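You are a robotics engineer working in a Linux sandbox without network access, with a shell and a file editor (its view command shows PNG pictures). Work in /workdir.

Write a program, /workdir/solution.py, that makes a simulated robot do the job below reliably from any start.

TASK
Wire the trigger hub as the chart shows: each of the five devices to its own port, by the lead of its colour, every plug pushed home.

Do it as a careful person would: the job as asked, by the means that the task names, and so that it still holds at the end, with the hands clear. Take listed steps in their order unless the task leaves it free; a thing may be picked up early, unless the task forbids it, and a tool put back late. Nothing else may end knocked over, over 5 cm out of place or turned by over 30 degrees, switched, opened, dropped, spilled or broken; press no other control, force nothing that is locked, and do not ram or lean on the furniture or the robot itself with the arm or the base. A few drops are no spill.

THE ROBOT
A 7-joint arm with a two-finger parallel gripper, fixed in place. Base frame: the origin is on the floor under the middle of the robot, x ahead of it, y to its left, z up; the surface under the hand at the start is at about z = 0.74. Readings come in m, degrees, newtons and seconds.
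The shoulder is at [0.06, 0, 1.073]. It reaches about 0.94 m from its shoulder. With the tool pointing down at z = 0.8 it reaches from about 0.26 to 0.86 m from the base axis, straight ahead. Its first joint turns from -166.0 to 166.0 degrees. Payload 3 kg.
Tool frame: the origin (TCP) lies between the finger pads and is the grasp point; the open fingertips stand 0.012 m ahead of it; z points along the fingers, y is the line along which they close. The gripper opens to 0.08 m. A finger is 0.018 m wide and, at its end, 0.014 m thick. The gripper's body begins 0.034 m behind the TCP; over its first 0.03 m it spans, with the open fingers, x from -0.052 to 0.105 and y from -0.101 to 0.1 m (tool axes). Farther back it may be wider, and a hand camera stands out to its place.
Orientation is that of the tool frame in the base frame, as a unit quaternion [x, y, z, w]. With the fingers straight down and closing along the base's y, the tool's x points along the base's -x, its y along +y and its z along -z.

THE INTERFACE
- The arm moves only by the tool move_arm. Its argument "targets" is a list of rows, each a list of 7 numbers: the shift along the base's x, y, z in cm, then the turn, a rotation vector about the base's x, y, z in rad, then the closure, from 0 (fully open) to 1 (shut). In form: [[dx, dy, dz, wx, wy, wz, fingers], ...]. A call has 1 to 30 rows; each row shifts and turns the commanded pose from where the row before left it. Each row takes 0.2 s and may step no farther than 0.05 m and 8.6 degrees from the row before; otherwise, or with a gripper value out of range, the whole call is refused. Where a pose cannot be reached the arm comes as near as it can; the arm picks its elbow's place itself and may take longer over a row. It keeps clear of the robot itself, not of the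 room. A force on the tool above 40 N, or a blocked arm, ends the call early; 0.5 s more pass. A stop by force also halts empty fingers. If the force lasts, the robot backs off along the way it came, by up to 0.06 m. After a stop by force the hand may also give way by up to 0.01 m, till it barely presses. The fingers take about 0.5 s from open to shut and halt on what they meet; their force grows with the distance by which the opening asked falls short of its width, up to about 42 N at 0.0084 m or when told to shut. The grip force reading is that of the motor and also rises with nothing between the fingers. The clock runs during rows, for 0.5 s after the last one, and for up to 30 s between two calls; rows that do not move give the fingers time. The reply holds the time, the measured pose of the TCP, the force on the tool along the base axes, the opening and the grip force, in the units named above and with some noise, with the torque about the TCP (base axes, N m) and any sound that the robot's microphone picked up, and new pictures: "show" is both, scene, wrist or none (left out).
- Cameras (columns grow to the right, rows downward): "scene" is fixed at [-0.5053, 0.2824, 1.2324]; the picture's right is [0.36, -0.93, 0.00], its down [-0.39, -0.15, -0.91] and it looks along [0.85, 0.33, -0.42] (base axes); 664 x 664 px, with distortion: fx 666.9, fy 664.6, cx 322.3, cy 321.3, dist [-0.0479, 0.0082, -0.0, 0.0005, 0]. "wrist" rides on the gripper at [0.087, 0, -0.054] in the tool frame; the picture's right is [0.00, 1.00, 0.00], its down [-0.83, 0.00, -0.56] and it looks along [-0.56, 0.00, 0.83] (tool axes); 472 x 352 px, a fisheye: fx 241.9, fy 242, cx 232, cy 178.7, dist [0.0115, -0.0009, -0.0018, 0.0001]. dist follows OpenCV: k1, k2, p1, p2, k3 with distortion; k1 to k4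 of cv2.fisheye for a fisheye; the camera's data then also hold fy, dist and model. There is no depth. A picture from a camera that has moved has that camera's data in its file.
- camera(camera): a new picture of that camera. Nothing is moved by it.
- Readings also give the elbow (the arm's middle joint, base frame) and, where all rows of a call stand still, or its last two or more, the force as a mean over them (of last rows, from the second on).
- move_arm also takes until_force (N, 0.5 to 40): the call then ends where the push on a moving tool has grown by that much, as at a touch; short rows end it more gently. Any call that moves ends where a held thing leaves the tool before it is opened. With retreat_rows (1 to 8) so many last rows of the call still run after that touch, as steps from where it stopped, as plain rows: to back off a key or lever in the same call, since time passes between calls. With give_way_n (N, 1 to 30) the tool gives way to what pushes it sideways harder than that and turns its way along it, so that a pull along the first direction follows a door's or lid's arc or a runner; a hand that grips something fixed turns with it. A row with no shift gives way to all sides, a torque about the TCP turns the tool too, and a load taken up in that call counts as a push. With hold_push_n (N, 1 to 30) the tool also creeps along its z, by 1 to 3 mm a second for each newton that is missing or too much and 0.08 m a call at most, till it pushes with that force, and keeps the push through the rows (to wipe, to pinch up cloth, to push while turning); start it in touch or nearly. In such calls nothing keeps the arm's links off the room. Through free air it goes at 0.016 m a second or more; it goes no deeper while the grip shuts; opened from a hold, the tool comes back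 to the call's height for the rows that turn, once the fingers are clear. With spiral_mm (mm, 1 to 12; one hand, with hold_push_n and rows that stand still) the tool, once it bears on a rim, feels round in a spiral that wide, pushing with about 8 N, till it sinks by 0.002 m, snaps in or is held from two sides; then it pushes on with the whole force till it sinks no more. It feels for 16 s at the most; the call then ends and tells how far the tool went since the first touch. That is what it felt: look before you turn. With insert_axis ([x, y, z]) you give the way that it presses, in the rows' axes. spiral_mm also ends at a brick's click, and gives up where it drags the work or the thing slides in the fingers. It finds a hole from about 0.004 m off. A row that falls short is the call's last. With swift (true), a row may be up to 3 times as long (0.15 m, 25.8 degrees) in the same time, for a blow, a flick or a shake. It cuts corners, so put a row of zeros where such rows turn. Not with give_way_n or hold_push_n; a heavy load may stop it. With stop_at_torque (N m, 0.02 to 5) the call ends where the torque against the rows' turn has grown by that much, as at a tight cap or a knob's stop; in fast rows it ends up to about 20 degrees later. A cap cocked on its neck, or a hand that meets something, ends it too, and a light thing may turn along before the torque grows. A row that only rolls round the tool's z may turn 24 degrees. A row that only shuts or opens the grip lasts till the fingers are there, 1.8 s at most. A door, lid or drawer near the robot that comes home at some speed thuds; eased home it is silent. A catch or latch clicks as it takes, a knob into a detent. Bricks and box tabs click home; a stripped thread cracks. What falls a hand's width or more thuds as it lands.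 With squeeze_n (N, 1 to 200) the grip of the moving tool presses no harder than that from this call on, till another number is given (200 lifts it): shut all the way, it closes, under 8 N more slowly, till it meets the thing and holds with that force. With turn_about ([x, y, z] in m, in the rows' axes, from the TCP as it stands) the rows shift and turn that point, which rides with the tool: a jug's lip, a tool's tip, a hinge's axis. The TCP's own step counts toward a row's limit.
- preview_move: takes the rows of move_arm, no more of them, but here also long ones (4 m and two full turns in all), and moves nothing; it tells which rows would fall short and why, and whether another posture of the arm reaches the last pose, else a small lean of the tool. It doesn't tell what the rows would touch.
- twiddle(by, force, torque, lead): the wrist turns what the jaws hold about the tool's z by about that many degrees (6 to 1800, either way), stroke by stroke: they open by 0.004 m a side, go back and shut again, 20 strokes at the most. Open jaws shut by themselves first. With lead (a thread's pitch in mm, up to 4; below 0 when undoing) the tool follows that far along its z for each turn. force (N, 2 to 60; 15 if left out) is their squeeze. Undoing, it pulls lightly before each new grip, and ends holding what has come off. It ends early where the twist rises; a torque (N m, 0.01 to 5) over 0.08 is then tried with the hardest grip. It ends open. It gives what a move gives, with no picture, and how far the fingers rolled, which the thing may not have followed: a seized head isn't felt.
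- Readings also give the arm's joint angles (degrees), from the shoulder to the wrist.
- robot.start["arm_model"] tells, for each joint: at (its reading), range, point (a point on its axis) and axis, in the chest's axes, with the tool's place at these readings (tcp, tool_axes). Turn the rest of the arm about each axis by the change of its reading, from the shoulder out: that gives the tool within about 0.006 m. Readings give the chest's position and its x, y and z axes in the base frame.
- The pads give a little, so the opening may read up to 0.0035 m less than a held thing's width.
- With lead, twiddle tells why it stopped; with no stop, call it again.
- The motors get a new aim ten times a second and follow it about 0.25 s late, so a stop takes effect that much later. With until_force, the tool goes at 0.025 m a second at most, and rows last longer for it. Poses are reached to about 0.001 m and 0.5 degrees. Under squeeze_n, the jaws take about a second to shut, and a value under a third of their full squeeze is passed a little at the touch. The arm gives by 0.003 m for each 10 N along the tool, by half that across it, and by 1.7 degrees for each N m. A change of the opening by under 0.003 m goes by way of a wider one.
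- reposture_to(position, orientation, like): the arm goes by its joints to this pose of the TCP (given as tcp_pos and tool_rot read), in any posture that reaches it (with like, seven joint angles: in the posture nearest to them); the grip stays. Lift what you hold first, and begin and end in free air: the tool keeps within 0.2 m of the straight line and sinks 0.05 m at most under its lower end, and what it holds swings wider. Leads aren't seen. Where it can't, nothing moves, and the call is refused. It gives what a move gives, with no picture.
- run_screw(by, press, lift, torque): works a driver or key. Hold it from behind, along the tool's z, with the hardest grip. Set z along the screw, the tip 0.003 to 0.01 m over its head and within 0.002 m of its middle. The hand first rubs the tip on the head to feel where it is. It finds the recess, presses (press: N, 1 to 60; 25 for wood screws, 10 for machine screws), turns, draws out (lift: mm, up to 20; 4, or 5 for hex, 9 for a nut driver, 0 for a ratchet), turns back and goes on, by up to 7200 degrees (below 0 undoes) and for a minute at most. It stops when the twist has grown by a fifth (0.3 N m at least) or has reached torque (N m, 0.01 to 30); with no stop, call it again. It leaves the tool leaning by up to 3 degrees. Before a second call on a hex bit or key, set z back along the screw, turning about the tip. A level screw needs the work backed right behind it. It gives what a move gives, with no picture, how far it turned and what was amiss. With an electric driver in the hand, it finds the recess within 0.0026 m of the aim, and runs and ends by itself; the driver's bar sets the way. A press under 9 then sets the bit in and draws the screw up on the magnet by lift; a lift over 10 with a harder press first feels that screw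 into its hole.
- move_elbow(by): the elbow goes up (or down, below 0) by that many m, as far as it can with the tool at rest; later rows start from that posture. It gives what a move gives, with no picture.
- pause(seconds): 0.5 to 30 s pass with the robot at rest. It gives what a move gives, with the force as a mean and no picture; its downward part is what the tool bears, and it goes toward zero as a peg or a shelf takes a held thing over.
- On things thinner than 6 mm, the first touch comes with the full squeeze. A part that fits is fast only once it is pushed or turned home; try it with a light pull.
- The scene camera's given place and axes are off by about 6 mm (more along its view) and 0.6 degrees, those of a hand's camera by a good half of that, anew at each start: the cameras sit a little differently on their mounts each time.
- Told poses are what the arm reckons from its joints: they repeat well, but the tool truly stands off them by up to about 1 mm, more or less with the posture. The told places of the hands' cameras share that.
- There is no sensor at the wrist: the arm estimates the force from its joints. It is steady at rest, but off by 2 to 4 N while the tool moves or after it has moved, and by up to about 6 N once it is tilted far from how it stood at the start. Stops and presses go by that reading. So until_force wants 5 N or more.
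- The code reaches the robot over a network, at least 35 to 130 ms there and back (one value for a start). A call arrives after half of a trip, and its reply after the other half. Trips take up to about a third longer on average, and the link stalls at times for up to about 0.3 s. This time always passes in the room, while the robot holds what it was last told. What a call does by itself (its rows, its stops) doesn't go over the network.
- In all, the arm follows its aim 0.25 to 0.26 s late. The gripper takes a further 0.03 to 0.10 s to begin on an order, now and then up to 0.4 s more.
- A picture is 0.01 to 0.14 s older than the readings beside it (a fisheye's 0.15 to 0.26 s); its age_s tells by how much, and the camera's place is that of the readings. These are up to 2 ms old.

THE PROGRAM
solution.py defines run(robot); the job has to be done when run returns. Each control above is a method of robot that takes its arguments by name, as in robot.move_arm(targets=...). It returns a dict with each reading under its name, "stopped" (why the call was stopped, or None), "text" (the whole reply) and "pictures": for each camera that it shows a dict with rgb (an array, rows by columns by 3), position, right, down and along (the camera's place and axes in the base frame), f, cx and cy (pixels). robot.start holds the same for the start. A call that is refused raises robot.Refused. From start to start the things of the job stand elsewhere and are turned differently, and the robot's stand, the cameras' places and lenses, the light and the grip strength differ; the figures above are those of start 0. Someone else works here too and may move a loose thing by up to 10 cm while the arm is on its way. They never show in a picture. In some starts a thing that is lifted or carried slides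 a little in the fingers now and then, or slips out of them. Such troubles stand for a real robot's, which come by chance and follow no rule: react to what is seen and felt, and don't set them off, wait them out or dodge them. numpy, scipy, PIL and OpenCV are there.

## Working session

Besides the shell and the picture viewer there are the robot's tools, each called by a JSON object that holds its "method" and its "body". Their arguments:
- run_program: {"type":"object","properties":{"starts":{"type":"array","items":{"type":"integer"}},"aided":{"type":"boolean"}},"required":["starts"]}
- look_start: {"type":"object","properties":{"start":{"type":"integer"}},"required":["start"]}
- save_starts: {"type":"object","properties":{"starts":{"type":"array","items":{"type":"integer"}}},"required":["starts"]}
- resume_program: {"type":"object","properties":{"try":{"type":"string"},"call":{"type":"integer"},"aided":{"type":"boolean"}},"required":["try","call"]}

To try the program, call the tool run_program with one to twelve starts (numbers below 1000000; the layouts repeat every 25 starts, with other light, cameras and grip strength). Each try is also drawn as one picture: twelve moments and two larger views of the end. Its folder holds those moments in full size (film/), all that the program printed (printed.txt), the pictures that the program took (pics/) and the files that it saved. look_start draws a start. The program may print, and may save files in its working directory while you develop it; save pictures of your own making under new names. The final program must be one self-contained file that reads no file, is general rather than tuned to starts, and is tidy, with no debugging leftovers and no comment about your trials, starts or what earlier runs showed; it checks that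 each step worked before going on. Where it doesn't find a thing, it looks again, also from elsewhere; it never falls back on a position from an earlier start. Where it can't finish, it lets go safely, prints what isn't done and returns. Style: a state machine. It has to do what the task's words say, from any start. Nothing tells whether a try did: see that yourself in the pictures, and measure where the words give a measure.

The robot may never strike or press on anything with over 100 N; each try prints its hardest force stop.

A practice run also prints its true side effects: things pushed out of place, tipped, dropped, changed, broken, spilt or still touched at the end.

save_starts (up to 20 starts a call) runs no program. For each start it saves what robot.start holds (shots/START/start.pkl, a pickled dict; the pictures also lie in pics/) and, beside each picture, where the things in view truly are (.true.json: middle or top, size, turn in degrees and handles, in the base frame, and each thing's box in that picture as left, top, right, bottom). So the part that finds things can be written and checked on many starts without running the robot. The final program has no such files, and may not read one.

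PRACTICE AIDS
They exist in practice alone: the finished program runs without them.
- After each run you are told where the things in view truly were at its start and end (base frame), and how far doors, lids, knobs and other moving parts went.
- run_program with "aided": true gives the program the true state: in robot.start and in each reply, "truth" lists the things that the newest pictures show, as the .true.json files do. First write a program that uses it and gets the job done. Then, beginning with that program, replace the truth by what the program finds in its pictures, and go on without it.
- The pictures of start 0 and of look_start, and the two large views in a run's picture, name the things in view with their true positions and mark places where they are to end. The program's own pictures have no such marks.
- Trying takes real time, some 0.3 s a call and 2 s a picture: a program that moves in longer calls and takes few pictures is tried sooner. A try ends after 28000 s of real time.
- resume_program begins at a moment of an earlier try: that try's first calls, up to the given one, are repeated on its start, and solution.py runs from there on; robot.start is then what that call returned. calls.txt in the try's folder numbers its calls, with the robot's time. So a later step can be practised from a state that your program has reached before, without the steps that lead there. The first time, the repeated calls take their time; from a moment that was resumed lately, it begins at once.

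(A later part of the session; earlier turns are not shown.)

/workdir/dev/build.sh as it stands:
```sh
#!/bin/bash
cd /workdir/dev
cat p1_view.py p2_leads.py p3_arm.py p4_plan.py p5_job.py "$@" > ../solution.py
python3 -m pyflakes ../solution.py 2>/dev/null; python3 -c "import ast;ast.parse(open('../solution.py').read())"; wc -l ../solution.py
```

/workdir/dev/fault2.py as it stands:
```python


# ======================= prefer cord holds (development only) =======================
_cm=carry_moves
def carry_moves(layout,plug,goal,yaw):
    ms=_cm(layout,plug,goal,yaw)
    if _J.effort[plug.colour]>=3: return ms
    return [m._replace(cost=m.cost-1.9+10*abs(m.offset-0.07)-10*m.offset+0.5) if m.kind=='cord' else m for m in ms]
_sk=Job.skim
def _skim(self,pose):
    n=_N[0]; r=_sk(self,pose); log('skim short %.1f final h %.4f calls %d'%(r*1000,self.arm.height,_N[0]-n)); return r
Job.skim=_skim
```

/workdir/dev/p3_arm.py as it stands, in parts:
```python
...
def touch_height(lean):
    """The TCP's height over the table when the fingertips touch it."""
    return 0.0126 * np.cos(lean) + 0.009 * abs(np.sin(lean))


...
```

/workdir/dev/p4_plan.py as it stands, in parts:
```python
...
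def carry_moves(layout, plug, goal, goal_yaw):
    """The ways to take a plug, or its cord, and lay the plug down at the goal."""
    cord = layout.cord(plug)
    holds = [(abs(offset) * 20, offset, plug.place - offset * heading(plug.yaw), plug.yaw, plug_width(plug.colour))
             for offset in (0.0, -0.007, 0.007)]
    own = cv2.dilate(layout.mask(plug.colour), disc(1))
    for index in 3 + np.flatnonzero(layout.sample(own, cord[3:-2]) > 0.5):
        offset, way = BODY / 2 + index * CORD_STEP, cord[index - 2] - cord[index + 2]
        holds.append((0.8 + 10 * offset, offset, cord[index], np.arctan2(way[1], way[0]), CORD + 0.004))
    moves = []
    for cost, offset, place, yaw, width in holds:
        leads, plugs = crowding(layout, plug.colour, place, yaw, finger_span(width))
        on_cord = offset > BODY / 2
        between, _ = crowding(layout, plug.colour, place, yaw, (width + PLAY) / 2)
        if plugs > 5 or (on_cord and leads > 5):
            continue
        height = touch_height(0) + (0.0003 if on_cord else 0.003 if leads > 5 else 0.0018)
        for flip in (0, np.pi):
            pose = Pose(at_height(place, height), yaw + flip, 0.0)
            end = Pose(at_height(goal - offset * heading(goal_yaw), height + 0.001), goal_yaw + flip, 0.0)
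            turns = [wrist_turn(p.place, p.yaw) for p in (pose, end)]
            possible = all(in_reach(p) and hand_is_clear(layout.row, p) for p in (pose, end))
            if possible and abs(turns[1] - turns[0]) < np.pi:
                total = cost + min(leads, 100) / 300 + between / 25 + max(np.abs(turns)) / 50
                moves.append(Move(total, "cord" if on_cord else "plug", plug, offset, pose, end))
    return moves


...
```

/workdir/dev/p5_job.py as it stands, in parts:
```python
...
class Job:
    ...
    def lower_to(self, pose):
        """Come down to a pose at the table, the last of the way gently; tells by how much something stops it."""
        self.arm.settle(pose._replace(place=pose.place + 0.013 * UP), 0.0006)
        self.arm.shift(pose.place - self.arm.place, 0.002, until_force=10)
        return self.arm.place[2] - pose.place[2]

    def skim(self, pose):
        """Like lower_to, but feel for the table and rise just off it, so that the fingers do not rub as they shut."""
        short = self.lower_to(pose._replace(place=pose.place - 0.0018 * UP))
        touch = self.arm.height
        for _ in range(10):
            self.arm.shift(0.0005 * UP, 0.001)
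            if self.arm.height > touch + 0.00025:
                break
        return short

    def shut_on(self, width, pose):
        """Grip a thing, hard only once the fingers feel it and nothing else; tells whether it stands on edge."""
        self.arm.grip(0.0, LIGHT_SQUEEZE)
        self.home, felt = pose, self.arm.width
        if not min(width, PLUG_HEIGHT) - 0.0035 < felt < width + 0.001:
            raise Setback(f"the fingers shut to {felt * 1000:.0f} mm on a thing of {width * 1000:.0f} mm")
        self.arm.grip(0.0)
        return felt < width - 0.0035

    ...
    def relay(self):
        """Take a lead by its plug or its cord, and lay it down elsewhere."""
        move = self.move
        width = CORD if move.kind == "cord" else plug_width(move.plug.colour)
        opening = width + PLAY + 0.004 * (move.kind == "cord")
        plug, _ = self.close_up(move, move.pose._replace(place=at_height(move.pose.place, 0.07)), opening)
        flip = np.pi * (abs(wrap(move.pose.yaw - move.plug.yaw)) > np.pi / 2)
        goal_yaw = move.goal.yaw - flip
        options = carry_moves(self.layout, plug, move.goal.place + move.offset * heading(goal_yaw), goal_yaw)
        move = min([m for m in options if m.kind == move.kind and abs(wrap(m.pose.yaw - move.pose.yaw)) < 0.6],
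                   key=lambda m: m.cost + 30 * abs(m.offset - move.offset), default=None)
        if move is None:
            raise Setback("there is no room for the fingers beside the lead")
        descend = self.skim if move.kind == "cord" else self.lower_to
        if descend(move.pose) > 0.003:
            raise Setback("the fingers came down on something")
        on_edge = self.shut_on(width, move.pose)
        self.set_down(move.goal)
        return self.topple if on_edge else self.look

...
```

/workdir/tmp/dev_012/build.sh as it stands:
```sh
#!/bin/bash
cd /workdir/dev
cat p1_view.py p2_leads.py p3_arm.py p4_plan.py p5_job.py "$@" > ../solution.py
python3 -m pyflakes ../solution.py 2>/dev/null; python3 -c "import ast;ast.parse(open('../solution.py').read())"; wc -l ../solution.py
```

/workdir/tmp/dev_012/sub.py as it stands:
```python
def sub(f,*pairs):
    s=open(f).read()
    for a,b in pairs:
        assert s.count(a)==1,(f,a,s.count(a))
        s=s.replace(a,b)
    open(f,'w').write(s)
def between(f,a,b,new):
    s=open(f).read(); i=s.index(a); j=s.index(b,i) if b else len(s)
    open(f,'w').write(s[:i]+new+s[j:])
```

```bash
cd /workdir && grep -m1 -B3 -A2 "skim short" runs/033_start404/log.txt | cut -c1-150; sed -n '50,66p' runs/033_start404/calls.txt | tr '\n' ';'; cat > solution.py <<'EOF'
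import numpy as np
def run(robot):
    o = 1 - 0.016 / 0.08
    print(robot.start["tcp_pos"], robot.start["grip_width"], robot.start["time_s"])
    def cyc():
        r = robot.move_arm(targets=[[0,0,0,0,0,0,1.0]] * 2, squeeze_n=12)
        f = robot.move_arm(targets=[[0,0,0,0,0,0,1.0]] * 2, squeeze_n=200)
        print('z', r["tcp_pos"][2], 'w', r["grip_width"], (r["stopped"] or "")[38:70], '| full z', f["tcp_pos"][2], 'w', f["grip_width"], 'Fz', f["force"][2], (f["stopped"] or "")[38:70])
        robot.move_arm(targets=[[0,0,0,0,0,0,o]] * 2, squeeze_n=200)
    for dz in [0, 0.5, 0, 0.4, 0, 0.4, 0, 0.4, 0, 0.4, 0, 0.4, 0, 0.4, 0, 0.4, -0.4, -0.4, -0.4, -0.4, -0.4, -0.4, -0.4, -0.4]:
        robot.move_arm(targets=[[0,0,dz/10,0,0,0,o]])
        cyc()
EOF
```

```text
[44|71|p22] choose -> relay ('cord', 'green', '0.070', '(-0.055,0.214)', '80', '(-0.270,0.345)', '-0.57') q [92.7, 27.8, 4.5, 121.5, -3.4, 31.0, 9.6]
[46|76|p23]    fit ['LYING'] green m=1.00 d [ 0.   0.7 -0. ] -0.1 0.0 err [-0.7  0.3 -0. ] yaw 1 pitch 0.0 tilt 90 ft [0.738, 0.755] | prior 
[48|79|p23]    send {'until_force': 10} (-0.055,0.214) h=0.0130 F [0.9 0.3 4.6] w 0.0157 []
[53|83|p23] skim short 1.9 final h 0.0140 calls 7
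[54|85|p23]    send {'squeeze_n': 12} (-0.055,0.214) h=0.0140 F [ 0.6 -1.3  0.4] w 0.0035 []
[58|92|p23]    send {'until_force': 8} (-0.270,0.345) h=0.0136 F [ 0.2 -2.1  2.3] w 0.0035 []
50 79.2 s move_arm;51 80.0 s move_arm;52 80.8 s move_arm;53 81.7 s move_arm;54 82.5 s move_arm;55 83.4 s move_arm;56 85.0 s move_arm;57 86.1 s move_arm;58 89.7 s move_arm;59 90.8 s move_arm;60 92.4 s move_arm;61 93.6 s move_arm;62 97.9 s move_arm;63 98.9 s move_arm;64 101.8 s move_arm;65 102.7 s move_arm;66 106.8 s move_arm;
```

{"method": "resume_program", "body": {"try": "033_start404", "call": 55, "aided": true}}

```text
start 404: the program ran to its end; ended at 203 s after 96 calls; force stops 0; side effects: none; picture: runs/034_start404/film.png
truly, at the start (base frame, m): blue lead middle [0.085, 0.636, 0.743]; blue plug middle [-0.131, 0.641, 0.746], turned 89.0 degrees; blue plug middle [0.3, 0.63, 0.746], turned -91.0 degrees; red lead middle [0.097, 0.523, 0.743]; red plug middle [-0.113, 0.488, 0.746], turned 98.0 degrees; red plug middle [0.308, 0.554, 0.746], turned -83.0 degrees; yellow lead middle [0.17, 0.661, 0.743]; yellow plug middle [0.385, 0.645, 0.746], turned -94.0 degrees; yellow plug middle [-0.046, 0.675, 0.746], turned 86.0 degrees; green lead middle [0.049, 0.545, 0.744]; green plug middle [0.258, 0.503, 0.746], turned -102.0 degrees; green plug middle [-0.161, 0.578, 0.746], turned 82.0 degrees; purple lead middle [0.21, 0.584, 0.743]; purple plug middle [0.424, 0.583, 0.746], turned -90.0 degrees; purple plug middle [-0.003, 0.583, 0.746], turned 90.0 degrees; new element middle [0.665, 0.605, 0.765], turned 0.0 degrees
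truly, at the end (base frame, m): blue lead middle [0.085, 0.636, 0.743]; blue plug middle [-0.131, 0.641, 0.746], turned 89.0 degrees; blue plug middle [0.3, 0.63, 0.746], turned -91.0 degrees; red lead middle [0.097, 0.524, 0.743]; red plug middle [-0.113, 0.489, 0.747], turned 98.0 degrees; red plug middle [0.308, 0.555, 0.747], turned -84.0 degrees; yellow lead middle [0.17, 0.661, 0.743]; yellow plug middle [-0.046, 0.675, 0.746], turned 86.0 degrees; green lead middle [0.049, 0.545, 0.744]; green plug middle [0.258, 0.503, 0.747], turned -103.0 degrees; green plug middle [-0.162, 0.577, 0.747], turned 84.0 degrees; purple lead middle [0.21, 0.584, 0.743]; purple plug middle [-0.003, 0.583, 0.746], turned 90.0 degrees; wiring chart middle [0.135, 0.924, 0.873], turned 0.0 degrees
[0.1902, 0.5166, 0.7541] 0.0159 83.4
z 0.7541 w 0.0035  | full z 0.7541 w 0.0035 Fz 0.2 
z 0.7541 w 0.0035  | full z 0.7541 w 0.0029 Fz 0.6 
z 0.7541 w 0.0035  | full z 0.7541 w 0.0035 Fz 0.2 
z 0.7545 w 0.0035  | full z 0.7545 w 0.0029 Fz 0.2 
z 0.7545 w 0.0035  | full z 0.7545 w 0.0035 Fz 0.6 
z 0.7545 w 0.0035  | full z 0.7545 w 0.0029 Fz 0.6 
z 0.7545 w 0.0035  | full z 0.7545 w 0.0035 Fz 0.9 
z 0.7554 w 0.0035  | full z 0.7554 w 0.0032 Fz 0.8 
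z 0.7554 w 0.0035  | full z 0.7554 w 0.0035 Fz 1.0 
z 0.7554 w 0.0035  | full z 0.7554 w 0.0032 Fz 0.9 
z 0.7554 w 0.0035  | full z 0.7554 w 0.0035 Fz 0.5 
z 0.7563 w 0.0035  | full z 0.7563 w 0.0032 Fz -0.1 
z 0.7563 w 0.0035  | full z 0.7563 w 0.0032 Fz 0.0 
z 0.7563 w 0.0035  | full z 0.7563 w 0.0032 Fz 0.2 
z 0.7563 w 0.0035  | full z 0.7563 w 0.0032 Fz 0.1 
z 0.7574 w 0.0  | full z 0.7574 w 0.0 Fz 0.0 
z 0.7563 w 0.0035  | full z 0.7563 w 0.0035 Fz -0.3 
z 0.7563 w 0.0035  | full z 0.7563 w 0.0032 Fz -0.2 
z 0.7553 w 0.0035  | full z 0.7553 w 0.0032 Fz 0.5 
z 0.7553 w 0.0035  | full z 0.7553 w 0.0035 Fz 0.2 
z 0.7553 w 0.0035  | full z 0.7553 w 0.0032 Fz -0.1 
z 0.7543 w 0.0035  | full z 0.7543 w 0.0029 Fz -0.5 
z 0.7543 w 0.0035  | full z 0.7543 w 0.0029 Fz -0.2 
z 0.7538 w 0.0032  | full z 0.7538 w 0.0029 Fz -0.6
```

```bash
cd /workdir/dev && python3 - <<'EOF'
from sub import sub,between
between('p5_job.py','    def skim(self, pose):','    def shut_on(self','')
sub('p5_job.py',('''        descend = self.skim if move.kind == "cord" else self.lower_to
        if descend(move.pose) > 0.003:
''','''        if self.lower_to(move.pose) > 0.002:
'''))
sub('p4_plan.py',('        height = touch_height(0) + (0.0003 if on_cord else 0.003 if leads > 5 else 0.0018)\n',
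'        height = touch_height(0) + (0.003 if leads > 5 else 0.0015)      # so that the tips do not rub as they shut\n'))
s=open('fault2.py').read(); open('fault2.py','w').write(s[:s.index('_sk=Job')])
EOF
grep -n "leads > 5" -B2 -A3 p4_plan.py | head -30; grep -h "until_force': 10" ../runs/02[25]_*/log.txt ../runs/02[67]_*/log.txt | grep -o "h=0.01[3-9][0-9]" | sort | uniq -c | awk '{printf "%s:%s ",$2,$1}'
```

```text
46-        on_cord = offset > BODY / 2
47-        between, _ = crowding(layout, plug.colour, place, yaw, (width + PLAY) / 2)
48:        if plugs > 5 or (on_cord and leads > 5):
49-            continue
50:        height = touch_height(0) + (0.003 if leads > 5 else 0.0015)      # so that the tips do not rub as they shut
51-        for flip in (0, np.pi):
52-            pose = Pose(at_height(place, height), yaw + flip, 0.0)
53-            end = Pose(at_height(goal - offset * heading(goal_yaw), height + 0.001), goal_yaw + flip, 0.0)
h=0.0130:9 h=0.0131:14 h=0.0132:19 h=0.0133:19 h=0.0134:15 h=0.0135:22 h=0.0136:22 h=0.0137:17 h=0.0138:23 h=0.0139:24 h=0.0140:13 h=0.0141:10 h=0.0142:10 h=0.0143:6 h=0.0144:8 h=0.0145:1 h=0.0146:4 h=0.0147:3 h=0.0148:4 h=0.0149:7 h=0.0150:5 h=0.0151:4 h=0.0152:13 h=0.0153:19 h=0.0154:22 h=0.0155:21 h=0.0156:26 h=0.0157:38 h=0.0158:37 h=0.0159:32 h=0.0160:25 h=0.0161:26 h=0.0162:22 h=0.0163:15 h=0.0164:10 h=0.0165:11 h=0.0166:6 h=0.0167:4 h=0.0168:3 
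```

```bash
cd /workdir/dev && ./build.sh dbg.py fault2.py
```

```text
1457 ../solution.py
```

{"method": "run_program", "body": {"starts": [404,427,431,455], "aided": true}}

```text
start 404: the program ran to its end; ended at 1017 s after 583 calls; force stops 0; side effects: none; picture: runs/035_start404/film.png
truly, at the start (base frame, m): blue lead middle [0.085, 0.636, 0.743]; blue plug middle [-0.131, 0.641, 0.746], turned 89.0 degrees; blue plug middle [0.3, 0.63, 0.746], turned -91.0 degrees; red lead middle [0.097, 0.523, 0.743]; red plug middle [-0.113, 0.488, 0.746], turned 98.0 degrees; red plug middle [0.308, 0.554, 0.746], turned -83.0 degrees; yellow lead middle [0.17, 0.661, 0.743]; yellow plug middle [0.385, 0.645, 0.746], turned -94.0 degrees; yellow plug middle [-0.046, 0.675, 0.746], turned 86.0 degrees; green lead middle [0.049, 0.545, 0.744]; green plug middle [0.258, 0.503, 0.746], turned -102.0 degrees; green plug middle [-0.161, 0.578, 0.746], turned 82.0 degrees; purple lead middle [0.21, 0.584, 0.743]; purple plug middle [0.424, 0.583, 0.746], turned -90.0 degrees; purple plug middle [-0.003, 0.583, 0.746], turned 90.0 degrees; new element middle [0.665, 0.605, 0.765], turned 0.0 degrees
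truly, at the end (base frame, m): blue lead middle [-0.027, 0.621, 0.754]; blue plug middle [-0.155, 0.717, 0.772], turned 0.0 degrees; blue plug middle [0.093, 0.717, 0.772], turned 0.0 degrees; red lead middle [-0.001, 0.604, 0.755]; red plug middle [-0.05, 0.716, 0.772], turned 0.0 degrees; red plug middle [0.051, 0.716, 0.772], turned 0.0 degrees; yellow lead middle [0.216, 0.609, 0.754]; yellow plug middle [0.305, 0.718, 0.772], turned 0.0 degrees; yellow plug middle [0.135, 0.718, 0.772], turned 0.0 degrees; green lead middle [0.307, 0.608, 0.755]; green plug middle [0.38, 0.716, 0.772], turned 0.0 degrees; green plug middle [0.219, 0.716, 0.772], turned 0.0 degrees; purple lead middle [0.318, 0.629, 0.757]; purple plug middle [0.46, 0.715, 0.772], turned 0.0 degrees; purple plug middle [0.177, 0.715, 0.772], turned 0.0 degrees; wiring chart middle [0.135, 0.924, 0.873], turned 0.0 degrees
All five devices are wired to the hub.
time 1017.2 effort {'green': 4, 'red': 4, 'purple': 4, 'blue': 6, 'yellow': 6} setbacks 0

start 427: the program ran to its end; ended at 990 s after 583 calls; force stops 0; side effects: none; picture: runs/035_start427/film.png
truly, at the start (base frame, m): blue lead middle [0.614, -0.104, 0.743]; blue plug middle [0.636, 0.11, 0.746], turned -6.0 degrees; blue plug middle [0.59, -0.319, 0.746], turned 174.0 degrees; red lead middle [0.5, -0.137, 0.743]; red plug middle [0.473, 0.075, 0.746], turned 7.0 degrees; red plug middle [0.527, -0.349, 0.746], turned -173.0 degrees; yellow lead middle [0.61, -0.311, 0.743]; yellow plug middle [0.61, -0.527, 0.746], turned -179.0 degrees; yellow plug middle [0.605, -0.095, 0.746], turned 3.0 degrees; green lead middle [0.445, -0.272, 0.743]; green plug middle [0.493, -0.48, 0.746], turned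 -167.0 degrees; green plug middle [0.398, -0.063, 0.746], turned 13.0 degrees; purple lead middle [0.559, -0.201, 0.743]; purple plug middle [0.557, -0.414, 0.746], turned 180.0 degrees; purple plug middle [0.559, 0.013, 0.746], turned 0.0 degrees
truly, at the end (base frame, m): blue lead middle [0.57, -0.073, 0.754]; blue plug middle [0.667, 0.055, 0.772], turned -90.0 degrees; blue plug middle [0.667, -0.193, 0.772], turned -90.0 degrees; red lead middle [0.554, -0.098, 0.755]; red plug middle [0.666, -0.05, 0.772], turned -90.0 degrees; red plug middle [0.666, -0.151, 0.772], turned -90.0 degrees; yellow lead middle [0.558, -0.324, 0.758]; yellow plug middle [0.668, -0.405, 0.772], turned 90.0 degrees; yellow plug middle [0.668, -0.235, 0.772], turned 90.0 degrees; green lead middle [0.558, -0.406, 0.756]; green plug middle [0.665, -0.48, 0.772], turned -90.0 degrees; green plug middle [0.666, -0.319, 0.772], turned -90.0 degrees; purple lead middle [0.579, -0.417, 0.758]; purple plug middle [0.665, -0.56, 0.772], turned -90.0 degrees; purple plug middle [0.665, -0.277, 0.772], turned -90.0 degrees; wiring chart middle [0.874, -0.2, 0.873], turned -91.0 degrees
relay: the fingers came down on something
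All five devices are wired to the hub.
time 989.8 effort {'green': 4, 'red': 4, 'purple': 5, 'yellow': 6, 'blue': 5} setbacks 1

start 431: the program ran to its end; ended at 905 s after 535 calls; force stops 0; side effects: none; picture: runs/035_start431/film.png
truly, at the start (base frame, m): blue lead middle [0.595, -0.166, 0.743]; blue plug middle [0.583, 0.049, 0.746], turned 2.0 degrees; blue plug middle [0.617, -0.381, 0.746], turned -174.0 degrees; red lead middle [0.529, -0.17, 0.743]; red plug middle [0.533, 0.043, 0.746], turned -5.0 degrees; red plug middle [0.565, -0.379, 0.746], turned -162.0 degrees; yellow lead middle [0.629, -0.157, 0.743]; yellow plug middle [0.638, -0.373, 0.746], turned -175.0 degrees; yellow plug middle [0.627, 0.059, 0.746], turned 0.0 degrees; green lead middle [0.497, -0.336, 0.743]; green plug middle [0.533, -0.546, 0.746], turned -171.0 degrees; green plug middle [0.464, -0.125, 0.746], turned 10.0 degrees; purple lead middle [0.578, -0.348, 0.743]; purple plug middle [0.622, -0.557, 0.746], turned -168.0 degrees; purple plug middle [0.534, -0.14, 0.746], turned 12.0 degrees
truly, at the end (base frame, m): blue lead middle [0.571, -0.072, 0.754]; blue plug middle [0.667, 0.055, 0.772], turned -90.0 degrees; blue plug middle [0.667, -0.193, 0.772], turned -90.0 degrees; red lead middle [0.554, -0.098, 0.755]; red plug middle [0.666, -0.05, 0.772], turned -90.0 degrees; red plug middle [0.666, -0.151, 0.772], turned -90.0 degrees; yellow lead middle [0.559, -0.316, 0.754]; yellow plug middle [0.668, -0.405, 0.772], turned -90.0 degrees; yellow plug middle [0.668, -0.235, 0.772], turned -90.0 degrees; green lead middle [0.558, -0.406, 0.756]; green plug middle [0.665, -0.48, 0.772], turned -90.0 degrees; green plug middle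 [0.666, -0.319, 0.772], turned -90.0 degrees; purple lead middle [0.579, -0.418, 0.757]; purple plug middle [0.665, -0.56, 0.772], turned -90.0 degrees; purple plug middle [0.665, -0.277, 0.772], turned -90.0 degrees; wiring chart middle [0.878, -0.21, 0.873], turned -90.0 degrees
All five devices are wired to the hub.
time 905.2 effort {'green': 4, 'red': 4, 'purple': 4, 'blue': 5, 'yellow': 5} setbacks 0

start 455: the program ran to its end; ended at 1095 s after 627 calls; force stops 0; side effects: none; picture: runs/035_start455/film.png
truly, at the start (base frame, m): blue lead middle [-0.03, 0.61, 0.743]; blue plug middle [-0.244, 0.585, 0.746], turned 97.0 degrees; blue plug middle [0.185, 0.634, 0.746], turned -84.0 degrees; red lead middle [0.035, 0.516, 0.743]; red plug middle [-0.177, 0.549, 0.746], turned 81.0 degrees; red plug middle [0.245, 0.479, 0.746], turned -96.0 degrees; yellow lead middle [0.112, 0.65, 0.743]; yellow plug middle [0.328, 0.634, 0.746], turned -94.0 degrees; yellow plug middle [-0.103, 0.664, 0.746], turned 86.0 degrees; green lead middle [0.019, 0.488, 0.744]; green plug middle [0.216, 0.556, 0.746], turned -64.0 degrees; green plug middle [-0.191, 0.481, 0.746], turned 85.0 degrees; purple lead middle [0.059, 0.598, 0.743]; purple plug middle [0.272, 0.588, 0.746], turned -89.0 degrees; purple plug middle [-0.152, 0.622, 0.747], turned 79.0 degrees
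truly, at the end (base frame, m): blue lead middle [-0.077, 0.621, 0.754]; blue plug middle [-0.205, 0.717, 0.772], turned 0.0 degrees; blue plug middle [0.043, 0.717, 0.772], turned 0.0 degrees; red lead middle [-0.052, 0.604, 0.754]; red plug middle [-0.1, 0.715, 0.771], turned -1.0 degrees; red plug middle [0.001, 0.716, 0.772], turned 0.0 degrees; yellow lead middle [0.163, 0.61, 0.753]; yellow plug middle [0.255, 0.718, 0.772], turned 0.0 degrees; yellow plug middle [0.085, 0.718, 0.772], turned 0.0 degrees; green lead middle [0.256, 0.608, 0.755]; green plug middle [0.33, 0.716, 0.772], turned 0.0 degrees; green plug middle [0.169, 0.716, 0.772], turned 0.0 degrees; purple lead middle [0.268, 0.629, 0.757]; purple plug middle [0.41, 0.715, 0.772], turned 0.0 degrees; purple plug middle [0.127, 0.715, 0.772], turned 0.0 degrees; wiring chart middle [0.07, 0.918, 0.873], turned 0.0 degrees
aim: the plug has slid in the fingers
All five devices are wired to the hub.
time 1094.5 effort {'green': 4, 'red': 4, 'purple': 4, 'blue': 8, 'yellow': 6} setbacks 1
```

```bash
cd /workdir/runs && grep -B4 "aim RAISED" 035_start455/log.txt | cut -c1-240; grep -h "squeeze_n': 12" 035_*/log.txt | awk '{w=$(NF-1); k=(w<0.001)?"miss":(w<0.005)?"cord":"plug"; c[k]++} END{for(k in c) print k,c[k]}'; cd ../dev && ./build.sh && cp ../solution.py final_v2.py && awk 'length>120' ../solution.py | wc -l; tail -8 ../solution.py
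```

```text
[362|665|p88]    send {'until_force': 10} (0.320,0.227) h=0.0158 F [-1.5  0.   0.5] w 0.0249 []
[363|667|p88]    send {'squeeze_n': 12} (0.320,0.227) h=0.0158 F [-1.3  0.2  0.2] w 0.0168 []
[367|673|p89]    fit ['HELD'] blue m=0.84 d [ 0.2  1.4 -0.9] -0.0 0.2 err [0.3 1.9 0.9] yaw -1 pitch -25.0 tilt 74 ft [0.776, 0.802] | prior err [0.1 0.5 1.8] yaw -1 pitch -25.2 tilt 74 ft [0.776, 0.802]
[367|673|p89]    fit ['SLID'] blue m=0.88 d [ 0.6  1.6 -2. ] 0.1 6.1 err [ 0.7  2.1 -0.3] yaw -1 pitch -19.2 tilt 74 ft [0.776, 0.802] | prior 
[367|673|p89] aim RAISED Setback('the plug has slid in the fingers')
plug 48
cord 37
1358 ../solution.py
0
        except (Setback, self.arm.robot.Refused) as trouble:
            print(f"finish: {trouble}")
        undone = [colour for colour in COLOURS if sum(port.done for port in self.ports_of(colour)) < 2]
        print("Not wired at both ends: " + ", ".join(undone) if undone else "All five devices are wired to the hub.")


def run(robot):
    Job(robot).run()
```

{"method": "run_program", "body": {"starts": [512,1038,2064,3090,4116,5142,6168,7194,8220,9246,10272,11298], "aided": false}}

```text
start 512: the program ran to its end; ended at 997 s after 580 calls; force stops 0; side effects: none; picture: runs/036_start512/film.png
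truly, at the start (base frame, m): blue lead middle [0.094, 0.683, 0.743]; blue plug middle [-0.121, 0.687, 0.746], turned 90.0 degrees; blue plug middle [0.309, 0.662, 0.746], turned -98.0 degrees; red lead middle [0.115, 0.536, 0.743]; red plug middle [-0.093, 0.585, 0.746], turned 77.0 degrees; red plug middle [0.323, 0.487, 0.746], turned -103.0 degrees; yellow lead middle [0.268, 0.691, 0.743]; yellow plug middle [0.484, 0.678, 0.746], turned -93.0 degrees; yellow plug middle [0.053, 0.708, 0.746], turned 85.0 degrees; green lead middle [0.291, 0.563, 0.743]; green plug middle [0.505, 0.555, 0.746], turned -92.0 degrees; green plug middle [0.077, 0.572, 0.746], turned 88.0 degrees; purple lead middle [0.208, 0.591, 0.743]; purple plug middle [0.421, 0.596, 0.746], turned -89.0 degrees; purple plug middle [-0.005, 0.586, 0.746], turned 91.0 degrees
truly, at the end (base frame, m): blue lead middle [0.023, 0.621, 0.754]; blue plug middle [-0.105, 0.717, 0.772], turned 0.0 degrees; blue plug middle [0.143, 0.717, 0.772], turned 0.0 degrees; red lead middle [0.049, 0.603, 0.755]; red plug middle [0.0, 0.716, 0.772], turned 0.0 degrees; red plug middle [0.101, 0.716, 0.772], turned 0.0 degrees; yellow lead middle [0.267, 0.609, 0.753]; yellow plug middle [0.355, 0.718, 0.772], turned 0.0 degrees; yellow plug middle [0.185, 0.718, 0.771], turned 0.0 degrees; green lead middle [0.356, 0.607, 0.755]; green plug middle [0.43, 0.716, 0.771], turned 0.0 degrees; green plug middle [0.269, 0.716, 0.772], turned 0.0 degrees; purple lead middle [0.368, 0.629, 0.757]; purple plug middle [0.51, 0.715, 0.772], turned 0.0 degrees; purple plug middle [0.227, 0.715, 0.772], turned 0.0 degrees; wiring chart middle [0.169, 0.919, 0.873], turned 0.0 degrees
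All five devices are wired to the hub.

start 1038: the program ran to its end; ended at 1043 s after 622 calls; force stops 0; side effects: none; picture: runs/036_start1038/film.png
truly, at the start (base frame, m): blue lead middle [0.064, 0.631, 0.743]; blue plug middle [-0.15, 0.626, 0.746], turned 82.0 degrees; blue plug middle [0.279, 0.638, 0.746], turned -89.0 degrees; red lead middle [-0.039, 0.616, 0.744]; red plug middle [-0.243, 0.68, 0.746], turned 76.0 degrees; red plug middle [0.17, 0.577, 0.746], turned -93.0 degrees; yellow lead middle [0.093, 0.672, 0.743]; yellow plug middle [0.309, 0.67, 0.746], turned -90.0 degrees; yellow plug middle [-0.123, 0.671, 0.746], turned 90.0 degrees; green lead middle [0.13, 0.515, 0.743]; green plug middle [0.343, 0.505, 0.746], turned -93.0 degrees; green plug middle [-0.084, 0.525, 0.746], turned 87.0 degrees; purple lead middle [0.092, 0.567, 0.743]; purple plug middle [0.305, 0.547, 0.746], turned -95.0 degrees; purple plug middle [-0.121, 0.586, 0.746], turned 85.0 degrees
truly, at the end (base frame, m): blue lead middle [-0.078, 0.621, 0.755]; blue plug middle [-0.205, 0.717, 0.772], turned 0.0 degrees; blue plug middle [0.043, 0.717, 0.772], turned 0.0 degrees; red lead middle [-0.046, 0.603, 0.758]; red plug middle [-0.1, 0.716, 0.772], turned -176.0 degrees; red plug middle [0.001, 0.716, 0.772], turned 173.0 degrees; yellow lead middle [0.166, 0.609, 0.753]; yellow plug middle [0.255, 0.718, 0.772], turned 0.0 degrees; yellow plug middle [0.085, 0.718, 0.772], turned 0.0 degrees; green lead middle [0.256, 0.608, 0.756]; green plug middle [0.33, 0.716, 0.772], turned 0.0 degrees; green plug middle [0.169, 0.716, 0.772], turned 0.0 degrees; purple lead middle [0.268, 0.629, 0.758]; purple plug middle [0.41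, 0.716, 0.772], turned 0.0 degrees; purple plug middle [0.127, 0.716, 0.772], turned 0.0 degrees; wiring chart middle [0.085, 0.924, 0.873], turned 0.0 degrees
All five devices are wired to the hub.

start 2064: the program ran to its end; ended at 977 s after 566 calls; force stops 0; side effects: none; picture: runs/036_start2064/film.png
truly, at the start (base frame, m): blue lead middle [0.642, -0.135, 0.743]; blue plug middle [0.626, 0.079, 0.746], turned 8.0 degrees; blue plug middle [0.652, -0.351, 0.746], turned -176.0 degrees; red lead middle [0.478, -0.174, 0.743]; red plug middle [0.449, 0.038, 0.746], turned 8.0 degrees; red plug middle [0.506, -0.386, 0.746], turned -174.0 degrees; yellow lead middle [0.625, -0.321, 0.743]; yellow plug middle [0.616, -0.537, 0.746], turned 180.0 degrees; yellow plug middle [0.628, -0.105, 0.746], turned 2.0 degrees; green lead middle [0.516, -0.392, 0.743]; green plug middle [0.51, -0.606, 0.746], turned 178.0 degrees; green plug middle [0.522, -0.178, 0.746], turned -2.0 degrees; purple lead middle [0.607, -0.243, 0.743]; purple plug middle [0.596, -0.457, 0.746], turned 176.0 degrees; purple plug middle [0.622, -0.03, 0.746], turned -7.0 degrees
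truly, at the end (base frame, m): blue lead middle [0.571, -0.072, 0.754]; blue plug middle [0.667, 0.055, 0.772], turned -90.0 degrees; blue plug middle [0.667, -0.193, 0.772], turned -90.0 degrees; red lead middle [0.554, -0.099, 0.756]; red plug middle [0.666, -0.05, 0.772], turned -90.0 degrees; red plug middle [0.666, -0.151, 0.772], turned -90.0 degrees; yellow lead middle [0.558, -0.324, 0.757]; yellow plug middle [0.668, -0.405, 0.772], turned 90.0 degrees; yellow plug middle [0.668, -0.235, 0.772], turned 90.0 degrees; green lead middle [0.558, -0.406, 0.757]; green plug middle [0.666, -0.48, 0.772], turned -90.0 degrees; green plug middle [0.666, -0.319, 0.772], turned -90.0 degrees; purple lead middle [0.578, -0.418, 0.759]; purple plug middle [0.665, -0.56, 0.772], turned -90.0 degrees; purple plug middle [0.666, -0.277, 0.772], turned -90.0 degrees; wiring chart middle [0.878, -0.228, 0.873], turned -89.0 degrees
All five devices are wired to the hub.

start 3090: the program ran to its end; ended at 1032 s after 587 calls; force stops 0; side effects: none; picture: runs/036_start3090/film.png
truly, at the start (base frame, m): blue lead middle [-0.01, 0.696, 0.743]; blue plug middle [-0.225, 0.699, 0.746], turned 89.0 degrees; blue plug middle [0.206, 0.692, 0.746], turned -91.0 degrees; red lead middle [0.037, 0.516, 0.743]; red plug middle [-0.175, 0.483, 0.746], turned 99.0 degrees; red plug middle [0.248, 0.549, 0.746], turned -81.0 degrees; yellow lead middle [0.111, 0.675, 0.743]; yellow plug middle [0.327, 0.674, 0.746], turned -90.0 degrees; yellow plug middle [-0.105, 0.675, 0.746], turned 90.0 degrees; green lead middle [0.203, 0.585, 0.743]; green plug middle [0.417, 0.597, 0.746], turned -87.0 degrees; green plug middle [-0.01, 0.575, 0.746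], turned 93.0 degrees; purple lead middle [-0.02, 0.59, 0.743]; purple plug middle [0.192, 0.617, 0.746], turned -76.0 degrees; purple plug middle [-0.233, 0.578, 0.746], turned 93.0 degrees
truly, at the end (base frame, m): blue lead middle [-0.078, 0.621, 0.754]; blue plug middle [-0.205, 0.717, 0.772], turned 0.0 degrees; blue plug middle [0.043, 0.717, 0.772], turned 0.0 degrees; red lead middle [-0.05, 0.603, 0.755]; red plug middle [-0.1, 0.716, 0.772], turned 0.0 degrees; red plug middle [0.001, 0.716, 0.772], turned 0.0 degrees; yellow lead middle [0.166, 0.609, 0.754]; yellow plug middle [0.255, 0.718, 0.772], turned 0.0 degrees; yellow plug middle [0.085, 0.718, 0.772], turned 0.0 degrees; green lead middle [0.257, 0.607, 0.755]; green plug middle [0.33, 0.715, 0.771], turned 1.0 degrees; green plug middle [0.169, 0.716, 0.772], turned 0.0 degrees; purple lead middle [0.268, 0.629, 0.757]; purple plug middle [0.41, 0.715, 0.772], turned 0.0 degrees; purple plug middle [0.127, 0.715, 0.772], turned 0.0 degrees; wiring chart middle [0.085, 0.924, 0.873], turned 0.0 degrees
All five devices are wired to the hub.

start 4116: the program ran to its end; ended at 1128 s after 655 calls; force stops 0; side effects: none; picture: runs/036_start4116/film.png
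truly, at the start (base frame, m): blue lead middle [0.1, 0.599, 0.743]; blue plug middle [-0.111, 0.643, 0.746], turned 78.0 degrees; blue plug middle [0.31, 0.554, 0.746], turned -102.0 degrees; red lead middle [-0.013, 0.565, 0.743]; red plug middle [-0.226, 0.572, 0.746], turned 88.0 degrees; red plug middle [0.201, 0.558, 0.746], turned -92.0 degrees; yellow lead middle [0.205, 0.663, 0.743]; yellow plug middle [0.421, 0.664, 0.746], turned -90.0 degrees; yellow plug middle [-0.011, 0.661, 0.746], turned 90.0 degrees; green lead middle [0.17, 0.497, 0.743]; green plug middle [0.381, 0.532, 0.746], turned -81.0 degrees; green plug middle [-0.041, 0.462, 0.746], turned 99.0 degrees; purple lead middle [0.096, 0.695, 0.743]; purple plug middle [0.309, 0.693, 0.746], turned -91.0 degrees; purple plug middle [-0.118, 0.696, 0.746], turned 89.0 degrees
truly, at the end (base frame, m): blue lead middle [-0.077, 0.62, 0.756]; blue plug middle [-0.205, 0.717, 0.772], turned 0.0 degrees; blue plug middle [0.043, 0.717, 0.772], turned 0.0 degrees; red lead middle [-0.051, 0.603, 0.755]; red plug middle [-0.1, 0.715, 0.771], turned -1.0 degrees; red plug middle [0.001, 0.716, 0.772], turned 0.0 degrees; yellow lead middle [0.175, 0.608, 0.758]; yellow plug middle [0.255, 0.718, 0.772], turned 180.0 degrees; yellow plug middle [0.085, 0.718, 0.772], turned -180.0 degrees; green lead middle [0.255, 0.607, 0.756]; green plug middle [0.33, 0.716, 0.772], turned 0.0 degrees; green plug middle [0.169, 0.716, 0.772], turned 0.0 degrees; purple lead middle [0.268, 0.63, 0.753]; purple plug middle [0.41, 0.715, 0.772], turned 0.0 degrees; purple plug middle [0.127, 0.715, 0.772], turned 0.0 degrees; wiring chart middle [0.097, 0.924, 0.873], turned 2.0 degrees
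aim: the plug has slid in the fingers
All five devices are wired to the hub.

start 5142: the program ran to its end; ended at 1132 s after 651 calls; force stops 0; side effects: none; picture: runs/036_start5142/film.png
truly, at the start (base frame, m): blue lead middle [0.048, 0.69, 0.743]; blue plug middle [-0.167, 0.682, 0.746], turned 92.0 degrees; blue plug middle [0.263, 0.695, 0.746], turned -88.0 degrees; red lead middle [0.061, 0.579, 0.743]; red plug middle [-0.151, 0.608, 0.746], turned 82.0 degrees; red plug middle [0.273, 0.551, 0.746], turned -98.0 degrees; yellow lead middle [0.258, 0.647, 0.744]; yellow plug middle [0.471, 0.619, 0.746], turned -97.0 degrees; yellow plug middle [0.046, 0.627, 0.746], turned 109.0 degrees; green lead middle [0.186, 0.498, 0.743]; green plug middle [0.398, 0.477, 0.746], turned -96.0 degrees; green plug middle [-0.027, 0.519, 0.746], turned 84.0 degrees; purple lead middle [0.296, 0.656, 0.743]; purple plug middle [0.501, 0.7, 0.746], turned -86.0 degrees; purple plug middle [0.091, 0.608, 0.746], turned 96.0 degrees
truly, at the end (base frame, m): blue lead middle [0.022, 0.62, 0.754]; blue plug middle [-0.105, 0.717, 0.772], turned 0.0 degrees; blue plug middle [0.143, 0.717, 0.772], turned 0.0 degrees; red lead middle [0.049, 0.604, 0.755]; red plug middle [0.0, 0.716, 0.772], turned 0.0 degrees; red plug middle [0.101, 0.716, 0.772], turned 0.0 degrees; yellow lead middle [0.276, 0.608, 0.758]; yellow plug middle [0.355, 0.718, 0.772], turned -180.0 degrees; yellow plug middle [0.185, 0.718, 0.772], turned -179.0 degrees; green lead middle [0.356, 0.607, 0.755]; green plug middle [0.43, 0.715, 0.771], turned 1.0 degrees; green plug middle [0.269, 0.716, 0.772], turned 0.0 degrees; purple lead middle [0.368, 0.63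, 0.754]; purple plug middle [0.51, 0.716, 0.772], turned -1.0 degrees; purple plug middle [0.227, 0.716, 0.772], turned 0.0 degrees; wiring chart middle [0.185, 0.924, 0.873], turned 0.0 degrees
relay: there is no room for the fingers beside the lead
relay: there is no room for the fingers beside the lead
All five devices are wired to the hub.

start 6168: the program ran to its end; ended at 941 s after 562 calls; force stops 0; side effects: none; picture: runs/036_start6168/film.png
truly, at the start (base frame, m): blue lead middle [0.571, 0.069, 0.743]; blue plug middle [0.55, 0.283, 0.746], turned 5.0 degrees; blue plug middle [0.611, -0.141, 0.746], turned -162.0 degrees; red lead middle [0.507, 0.01, 0.743]; red plug middle [0.501, 0.223, 0.746], turned 2.0 degrees; red plug middle [0.514, -0.204, 0.746], turned -178.0 degrees; yellow lead middle [0.626, -0.03, 0.743]; yellow plug middle [0.632, -0.246, 0.746], turned -178.0 degrees; yellow plug middle [0.618, 0.186, 0.746], turned 2.0 degrees; green lead middle [0.462, -0.129, 0.743]; green plug middle [0.515, -0.336, 0.746], turned -166.0 degrees; green plug middle [0.409, 0.078, 0.746], turned 14.0 degrees; purple lead middle [0.558, -0.003, 0.743]; purple plug middle [0.571, -0.216, 0.746], turned -176.0 degrees; purple plug middle [0.538, 0.21, 0.746], turned 6.0 degrees; new element middle [0.555, -0.565, 0.765], turned -90.0 degrees
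truly, at the end (base frame, m): blue lead middle [0.57, 0.128, 0.754]; blue plug middle [0.667, 0.255, 0.771], turned -90.0 degrees; blue plug middle [0.667, 0.007, 0.772], turned -90.0 degrees; red lead middle [0.553, 0.101, 0.755]; red plug middle [0.666, 0.15, 0.772], turned -90.0 degrees; red plug middle [0.665, 0.049, 0.771], turned -90.0 degrees; yellow lead middle [0.559, -0.116, 0.754]; yellow plug middle [0.668, -0.205, 0.772], turned -90.0 degrees; yellow plug middle [0.668, -0.035, 0.772], turned -90.0 degrees; green lead middle [0.557, -0.206, 0.755]; green plug middle [0.666, -0.28, 0.772], turned -90.0 degrees; green plug middle [0.666, -0.119, 0.772], turned -90.0 degrees; purple lead middle [0.579, -0.218, 0.757]; purple plug middle [0.665, -0.36, 0.772], turned -90.0 degrees; purple plug middle [0.665, -0.077, 0.772], turned -90.0 degrees; wiring chart middle [0.874, -0.035, 0.873], turned -90.0 degrees
All five devices are wired to the hub.

start 7194: the program ran to its end; ended at 3379 s after 1877 calls; force stops 0; side effects: none; picture: runs/036_start7194/film.png
truly, at the start (base frame, m): blue lead middle [0.032, 0.613, 0.743]; blue plug middle [-0.183, 0.6, 0.746], turned 93.0 degrees; blue plug middle [0.247, 0.624, 0.746], turned -87.0 degrees; red lead middle [0.076, 0.522, 0.743]; red plug middle [-0.135, 0.56, 0.746], turned 80.0 degrees; red plug middle [0.286, 0.486, 0.746], turned -99.0 degrees; yellow lead middle [0.194, 0.662, 0.743]; yellow plug middle [0.41, 0.648, 0.746], turned -94.0 degrees; yellow plug middle [-0.021, 0.675, 0.746], turned 86.0 degrees; green lead middle [0.226, 0.531, 0.743]; green plug middle [0.439, 0.543, 0.746], turned -86.0 degrees; green plug middle [0.014, 0.513, 0.747], turned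 97.0 degrees; purple lead middle [0.169, 0.591, 0.743]; purple plug middle [0.383, 0.594, 0.746], turned -89.0 degrees; purple plug middle [-0.044, 0.587, 0.746], turned 91.0 degrees
truly, at the end (base frame, m): blue lead middle [-0.027, 0.62, 0.757]; blue plug middle [-0.155, 0.718, 0.772], turned 0.0 degrees; blue plug middle [0.093, 0.717, 0.772], turned 0.0 degrees; red lead middle [-0.017, 0.607, 0.753]; red plug middle [-0.05, 0.716, 0.772], turned -1.0 degrees; red plug middle [0.051, 0.716, 0.772], turned 0.0 degrees; yellow lead middle [0.218, 0.609, 0.758]; yellow plug middle [0.305, 0.718, 0.772], turned -5.0 degrees; yellow plug middle [0.135, 0.718, 0.772], turned 178.0 degrees; green lead middle [0.305, 0.607, 0.755]; green plug middle [0.38, 0.714, 0.771], turned 0.0 degrees; green plug middle [0.219, 0.716, 0.772], turned 0.0 degrees; purple lead middle [0.321, 0.628, 0.758]; purple plug middle [0.46, 0.715, 0.772], turned -1.0 degrees; purple plug middle [0.177, 0.715, 0.772], turned 0.0 degrees; wiring chart middle [0.141, 0.927, 0.873], turned 1.0 degrees
aim: the plug has slid in the fingers
aim: the plug has slid in the fingers
aim: the plug has slid in the fingers
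aim: the plug has slid in the fingers
aim: the plug has slid in the fingers
aim: the plug has slid in the fingers
aim: the plug has slid in the fingers
aim: the plug has slid in the fingers
aim: the plug has slid in the fingers
aim: the plug has slid in the fingers
look: the arm fell short of its goal
aim: the plug has slid in the fingers
aim: the plug has slid in the fingers
aim: the plug has slid in the fingers
Not wired at both ends: yellow

start 8220: the program ran to its end; ended at 1055 s after 600 calls; force stops 0; side effects: none; picture: runs/036_start8220/film.png
truly, at the start (base frame, m): blue lead middle [-0.011, 0.664, 0.743]; blue plug middle [-0.226, 0.677, 0.746], turned 86.0 degrees; blue plug middle [0.204, 0.648, 0.746], turned -94.0 degrees; red lead middle [0.101, 0.59, 0.749]; red plug middle [-0.104, 0.562, 0.747], turned 86.0 degrees; red plug middle [0.289, 0.684, 0.749], turned -49.0 degrees; yellow lead middle [0.178, 0.665, 0.744]; yellow plug middle [0.394, 0.68, 0.746], turned -88.0 degrees; yellow plug middle [-0.033, 0.624, 0.746], turned 109.0 degrees; green lead middle [0.248, 0.553, 0.743]; green plug middle [0.458, 0.591, 0.746], turned -80.0 degrees; green plug middle [0.038, 0.516, 0.746], turned 100.0 degrees; purple lead middle [0.172, 0.57, 0.743]; purple plug middle [0.384, 0.551, 0.747], turned -99.0 degrees; purple plug middle [-0.041, 0.579, 0.746], turned 87.0 degrees
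truly, at the end (base frame, m): blue lead middle [-0.028, 0.621, 0.755]; blue plug middle [-0.155, 0.717, 0.772], turned 0.0 degrees; blue plug middle [0.093, 0.718, 0.772], turned 0.0 degrees; red lead middle [0.0, 0.604, 0.755]; red plug middle [-0.05, 0.716, 0.772], turned 1.0 degrees; red plug middle [0.051, 0.716, 0.772], turned 0.0 degrees; yellow lead middle [0.217, 0.609, 0.754]; yellow plug middle [0.305, 0.718, 0.772], turned 0.0 degrees; yellow plug middle [0.135, 0.718, 0.772], turned 0.0 degrees; green lead middle [0.305, 0.608, 0.754]; green plug middle [0.38, 0.716, 0.772], turned 0.0 degrees; green plug middle [0.219, 0.716, 0.772], turned 0.0 degrees; purple lead middle [0.318, 0.628, 0.761]; purple plug middle [0.46, 0.716, 0.772], turned 0.0 degrees; purple plug middle [0.177, 0.715, 0.772], turned 0.0 degrees; wiring chart middle [0.135, 0.924, 0.873], turned 0.0 degrees
All five devices are wired to the hub.

start 9246: the program ran to its end; ended at 971 s after 581 calls; force stops 0; side effects: none; picture: runs/036_start9246/film.png
truly, at the start (base frame, m): blue lead middle [0.563, 0.08, 0.743]; blue plug middle [0.566, 0.294, 0.746], turned 3.0 degrees; blue plug middle [0.505, -0.123, 0.75], turned 151.0 degrees; red lead middle [0.486, 0.039, 0.743]; red plug middle [0.444, 0.247, 0.746], turned 10.0 degrees; red plug middle [0.579, -0.148, 0.747], turned -136.0 degrees; yellow lead middle [0.642, -0.171, 0.743]; yellow plug middle [0.634, -0.387, 0.746], turned 178.0 degrees; yellow plug middle [0.649, 0.045, 0.746], turned -2.0 degrees; green lead middle [0.497, -0.108, 0.743]; green plug middle [0.557, -0.313, 0.746], turned -164.0 degrees; green plug middle [0.438, 0.098, 0.746], turned 17.0 degrees; purple lead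 middle [0.6, -0.019, 0.743]; purple plug middle [0.589, -0.232, 0.746], turned 176.0 degrees; purple plug middle [0.609, 0.195, 0.746], turned -3.0 degrees
truly, at the end (base frame, m): blue lead middle [0.569, 0.128, 0.758]; blue plug middle [0.667, 0.255, 0.771], turned -90.0 degrees; blue plug middle [0.667, 0.007, 0.772], turned -90.0 degrees; red lead middle [0.554, 0.102, 0.754]; red plug middle [0.666, 0.15, 0.772], turned -90.0 degrees; red plug middle [0.666, 0.049, 0.771], turned -90.0 degrees; yellow lead middle [0.559, -0.117, 0.754]; yellow plug middle [0.668, -0.205, 0.772], turned -90.0 degrees; yellow plug middle [0.668, -0.035, 0.772], turned -90.0 degrees; green lead middle [0.557, -0.206, 0.755]; green plug middle [0.666, -0.28, 0.772], turned -90.0 degrees; green plug middle [0.666, -0.119, 0.772], turned -90.0 degrees; purple lead middle [0.578, -0.218, 0.757]; purple plug middle [0.665, -0.36, 0.772], turned -90.0 degrees; purple plug middle [0.665, -0.077, 0.771], turned -90.0 degrees; wiring chart middle [0.878, -0.04, 0.873], turned -89.0 degrees
All five devices are wired to the hub.

start 10272: the program ran to its end; ended at 992 s after 595 calls; force stops 0; side effects: none; picture: runs/036_start10272/film.png
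truly, at the start (base frame, m): blue lead middle [0.12, 0.66, 0.743]; blue plug middle [-0.094, 0.687, 0.746], turned 83.0 degrees; blue plug middle [0.334, 0.632, 0.746], turned -97.0 degrees; red lead middle [0.098, 0.521, 0.743]; red plug middle [-0.115, 0.538, 0.746], turned 88.0 degrees; red plug middle [0.311, 0.505, 0.746], turned -94.0 degrees; yellow lead middle [0.243, 0.698, 0.743]; yellow plug middle [0.459, 0.699, 0.746], turned -87.0 degrees; yellow plug middle [0.029, 0.721, 0.746], turned 80.0 degrees; green lead middle [0.165, 0.484, 0.743]; green plug middle [0.374, 0.444, 0.746], turned -101.0 degrees; green plug middle [-0.046, 0.512, 0.746], turned 88.0 degrees; purple lead middle [0.216, 0.6, 0.743]; purple plug middle [0.43, 0.602, 0.746], turned -89.0 degrees; purple plug middle [0.003, 0.597, 0.746], turned 91.0 degrees
truly, at the end (base frame, m): blue lead middle [-0.027, 0.62, 0.754]; blue plug middle [-0.155, 0.717, 0.772], turned 1.0 degrees; blue plug middle [0.093, 0.717, 0.772], turned 0.0 degrees; red lead middle [-0.001, 0.604, 0.756]; red plug middle [-0.05, 0.716, 0.772], turned 0.0 degrees; red plug middle [0.051, 0.716, 0.772], turned 0.0 degrees; yellow lead middle [0.217, 0.609, 0.754]; yellow plug middle [0.305, 0.718, 0.772], turned 0.0 degrees; yellow plug middle [0.135, 0.718, 0.772], turned 0.0 degrees; green lead middle [0.306, 0.607, 0.755]; green plug middle [0.38, 0.715, 0.771], turned 0.0 degrees; green plug middle [0.219, 0.716, 0.772], turned 0.0 degrees; purple lead middle [0.318, 0.629, 0.758]; purple plug middle [0.46, 0.715, 0.772], turned 0.0 degrees; purple plug middle [0.177, 0.715, 0.772], turned 0.0 degrees; wiring chart middle [0.098, 0.929, 0.873], turned 0.0 degrees
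All five devices are wired to the hub.

start 11298: the program ran to its end; ended at 1015 s after 583 calls; force stops 0; side effects: none; picture: runs/036_start11298/film.png
truly, at the start (base frame, m): blue lead middle [0.04, 0.628, 0.744]; blue plug middle [-0.171, 0.593, 0.746], turned 96.0 degrees; blue plug middle [0.237, 0.704, 0.747], turned -56.0 degrees; red lead middle [0.052, 0.551, 0.743]; red plug middle [-0.161, 0.541, 0.746], turned 93.0 degrees; red plug middle [0.266, 0.561, 0.746], turned -87.0 degrees; yellow lead middle [0.191, 0.667, 0.743]; yellow plug middle [0.405, 0.638, 0.746], turned -97.0 degrees; yellow plug middle [-0.023, 0.695, 0.746], turned 82.0 degrees; green lead middle [0.163, 0.532, 0.743]; green plug middle [0.377, 0.541, 0.746], turned -88.0 degrees; green plug middle [-0.051, 0.524, 0.746], turned 92.0 degrees; purple lead middle [0.112, 0.646, 0.743]; purple plug middle [0.326, 0.631, 0.746], turned -94.0 degrees; purple plug middle [-0.101, 0.656, 0.746], turned 87.0 degrees
truly, at the end (base frame, m): blue lead middle [-0.028, 0.62, 0.754]; blue plug middle [-0.155, 0.717, 0.772], turned 0.0 degrees; blue plug middle [0.093, 0.717, 0.772], turned 0.0 degrees; red lead middle [-0.001, 0.603, 0.755]; red plug middle [-0.05, 0.716, 0.772], turned 0.0 degrees; red plug middle [0.051, 0.716, 0.772], turned 0.0 degrees; yellow lead middle [0.216, 0.609, 0.753]; yellow plug middle [0.305, 0.718, 0.772], turned 0.0 degrees; yellow plug middle [0.135, 0.718, 0.772], turned 0.0 degrees; green lead middle [0.306, 0.607, 0.756]; green plug middle [0.38, 0.715, 0.772], turned 0.0 degrees; green plug middle [0.219, 0.716, 0.772], turned 0.0 degrees; purple lead middle [0.318, 0.629, 0.758]; purple plug middle [0.46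, 0.715, 0.772], turned 0.0 degrees; purple plug middle [0.177, 0.715, 0.772], turned 0.0 degrees; wiring chart middle [0.15, 0.928, 0.873], turned 0.0 degrees
sweep: the yellow lead is not where it was
All five devices are wired to the hub.
```

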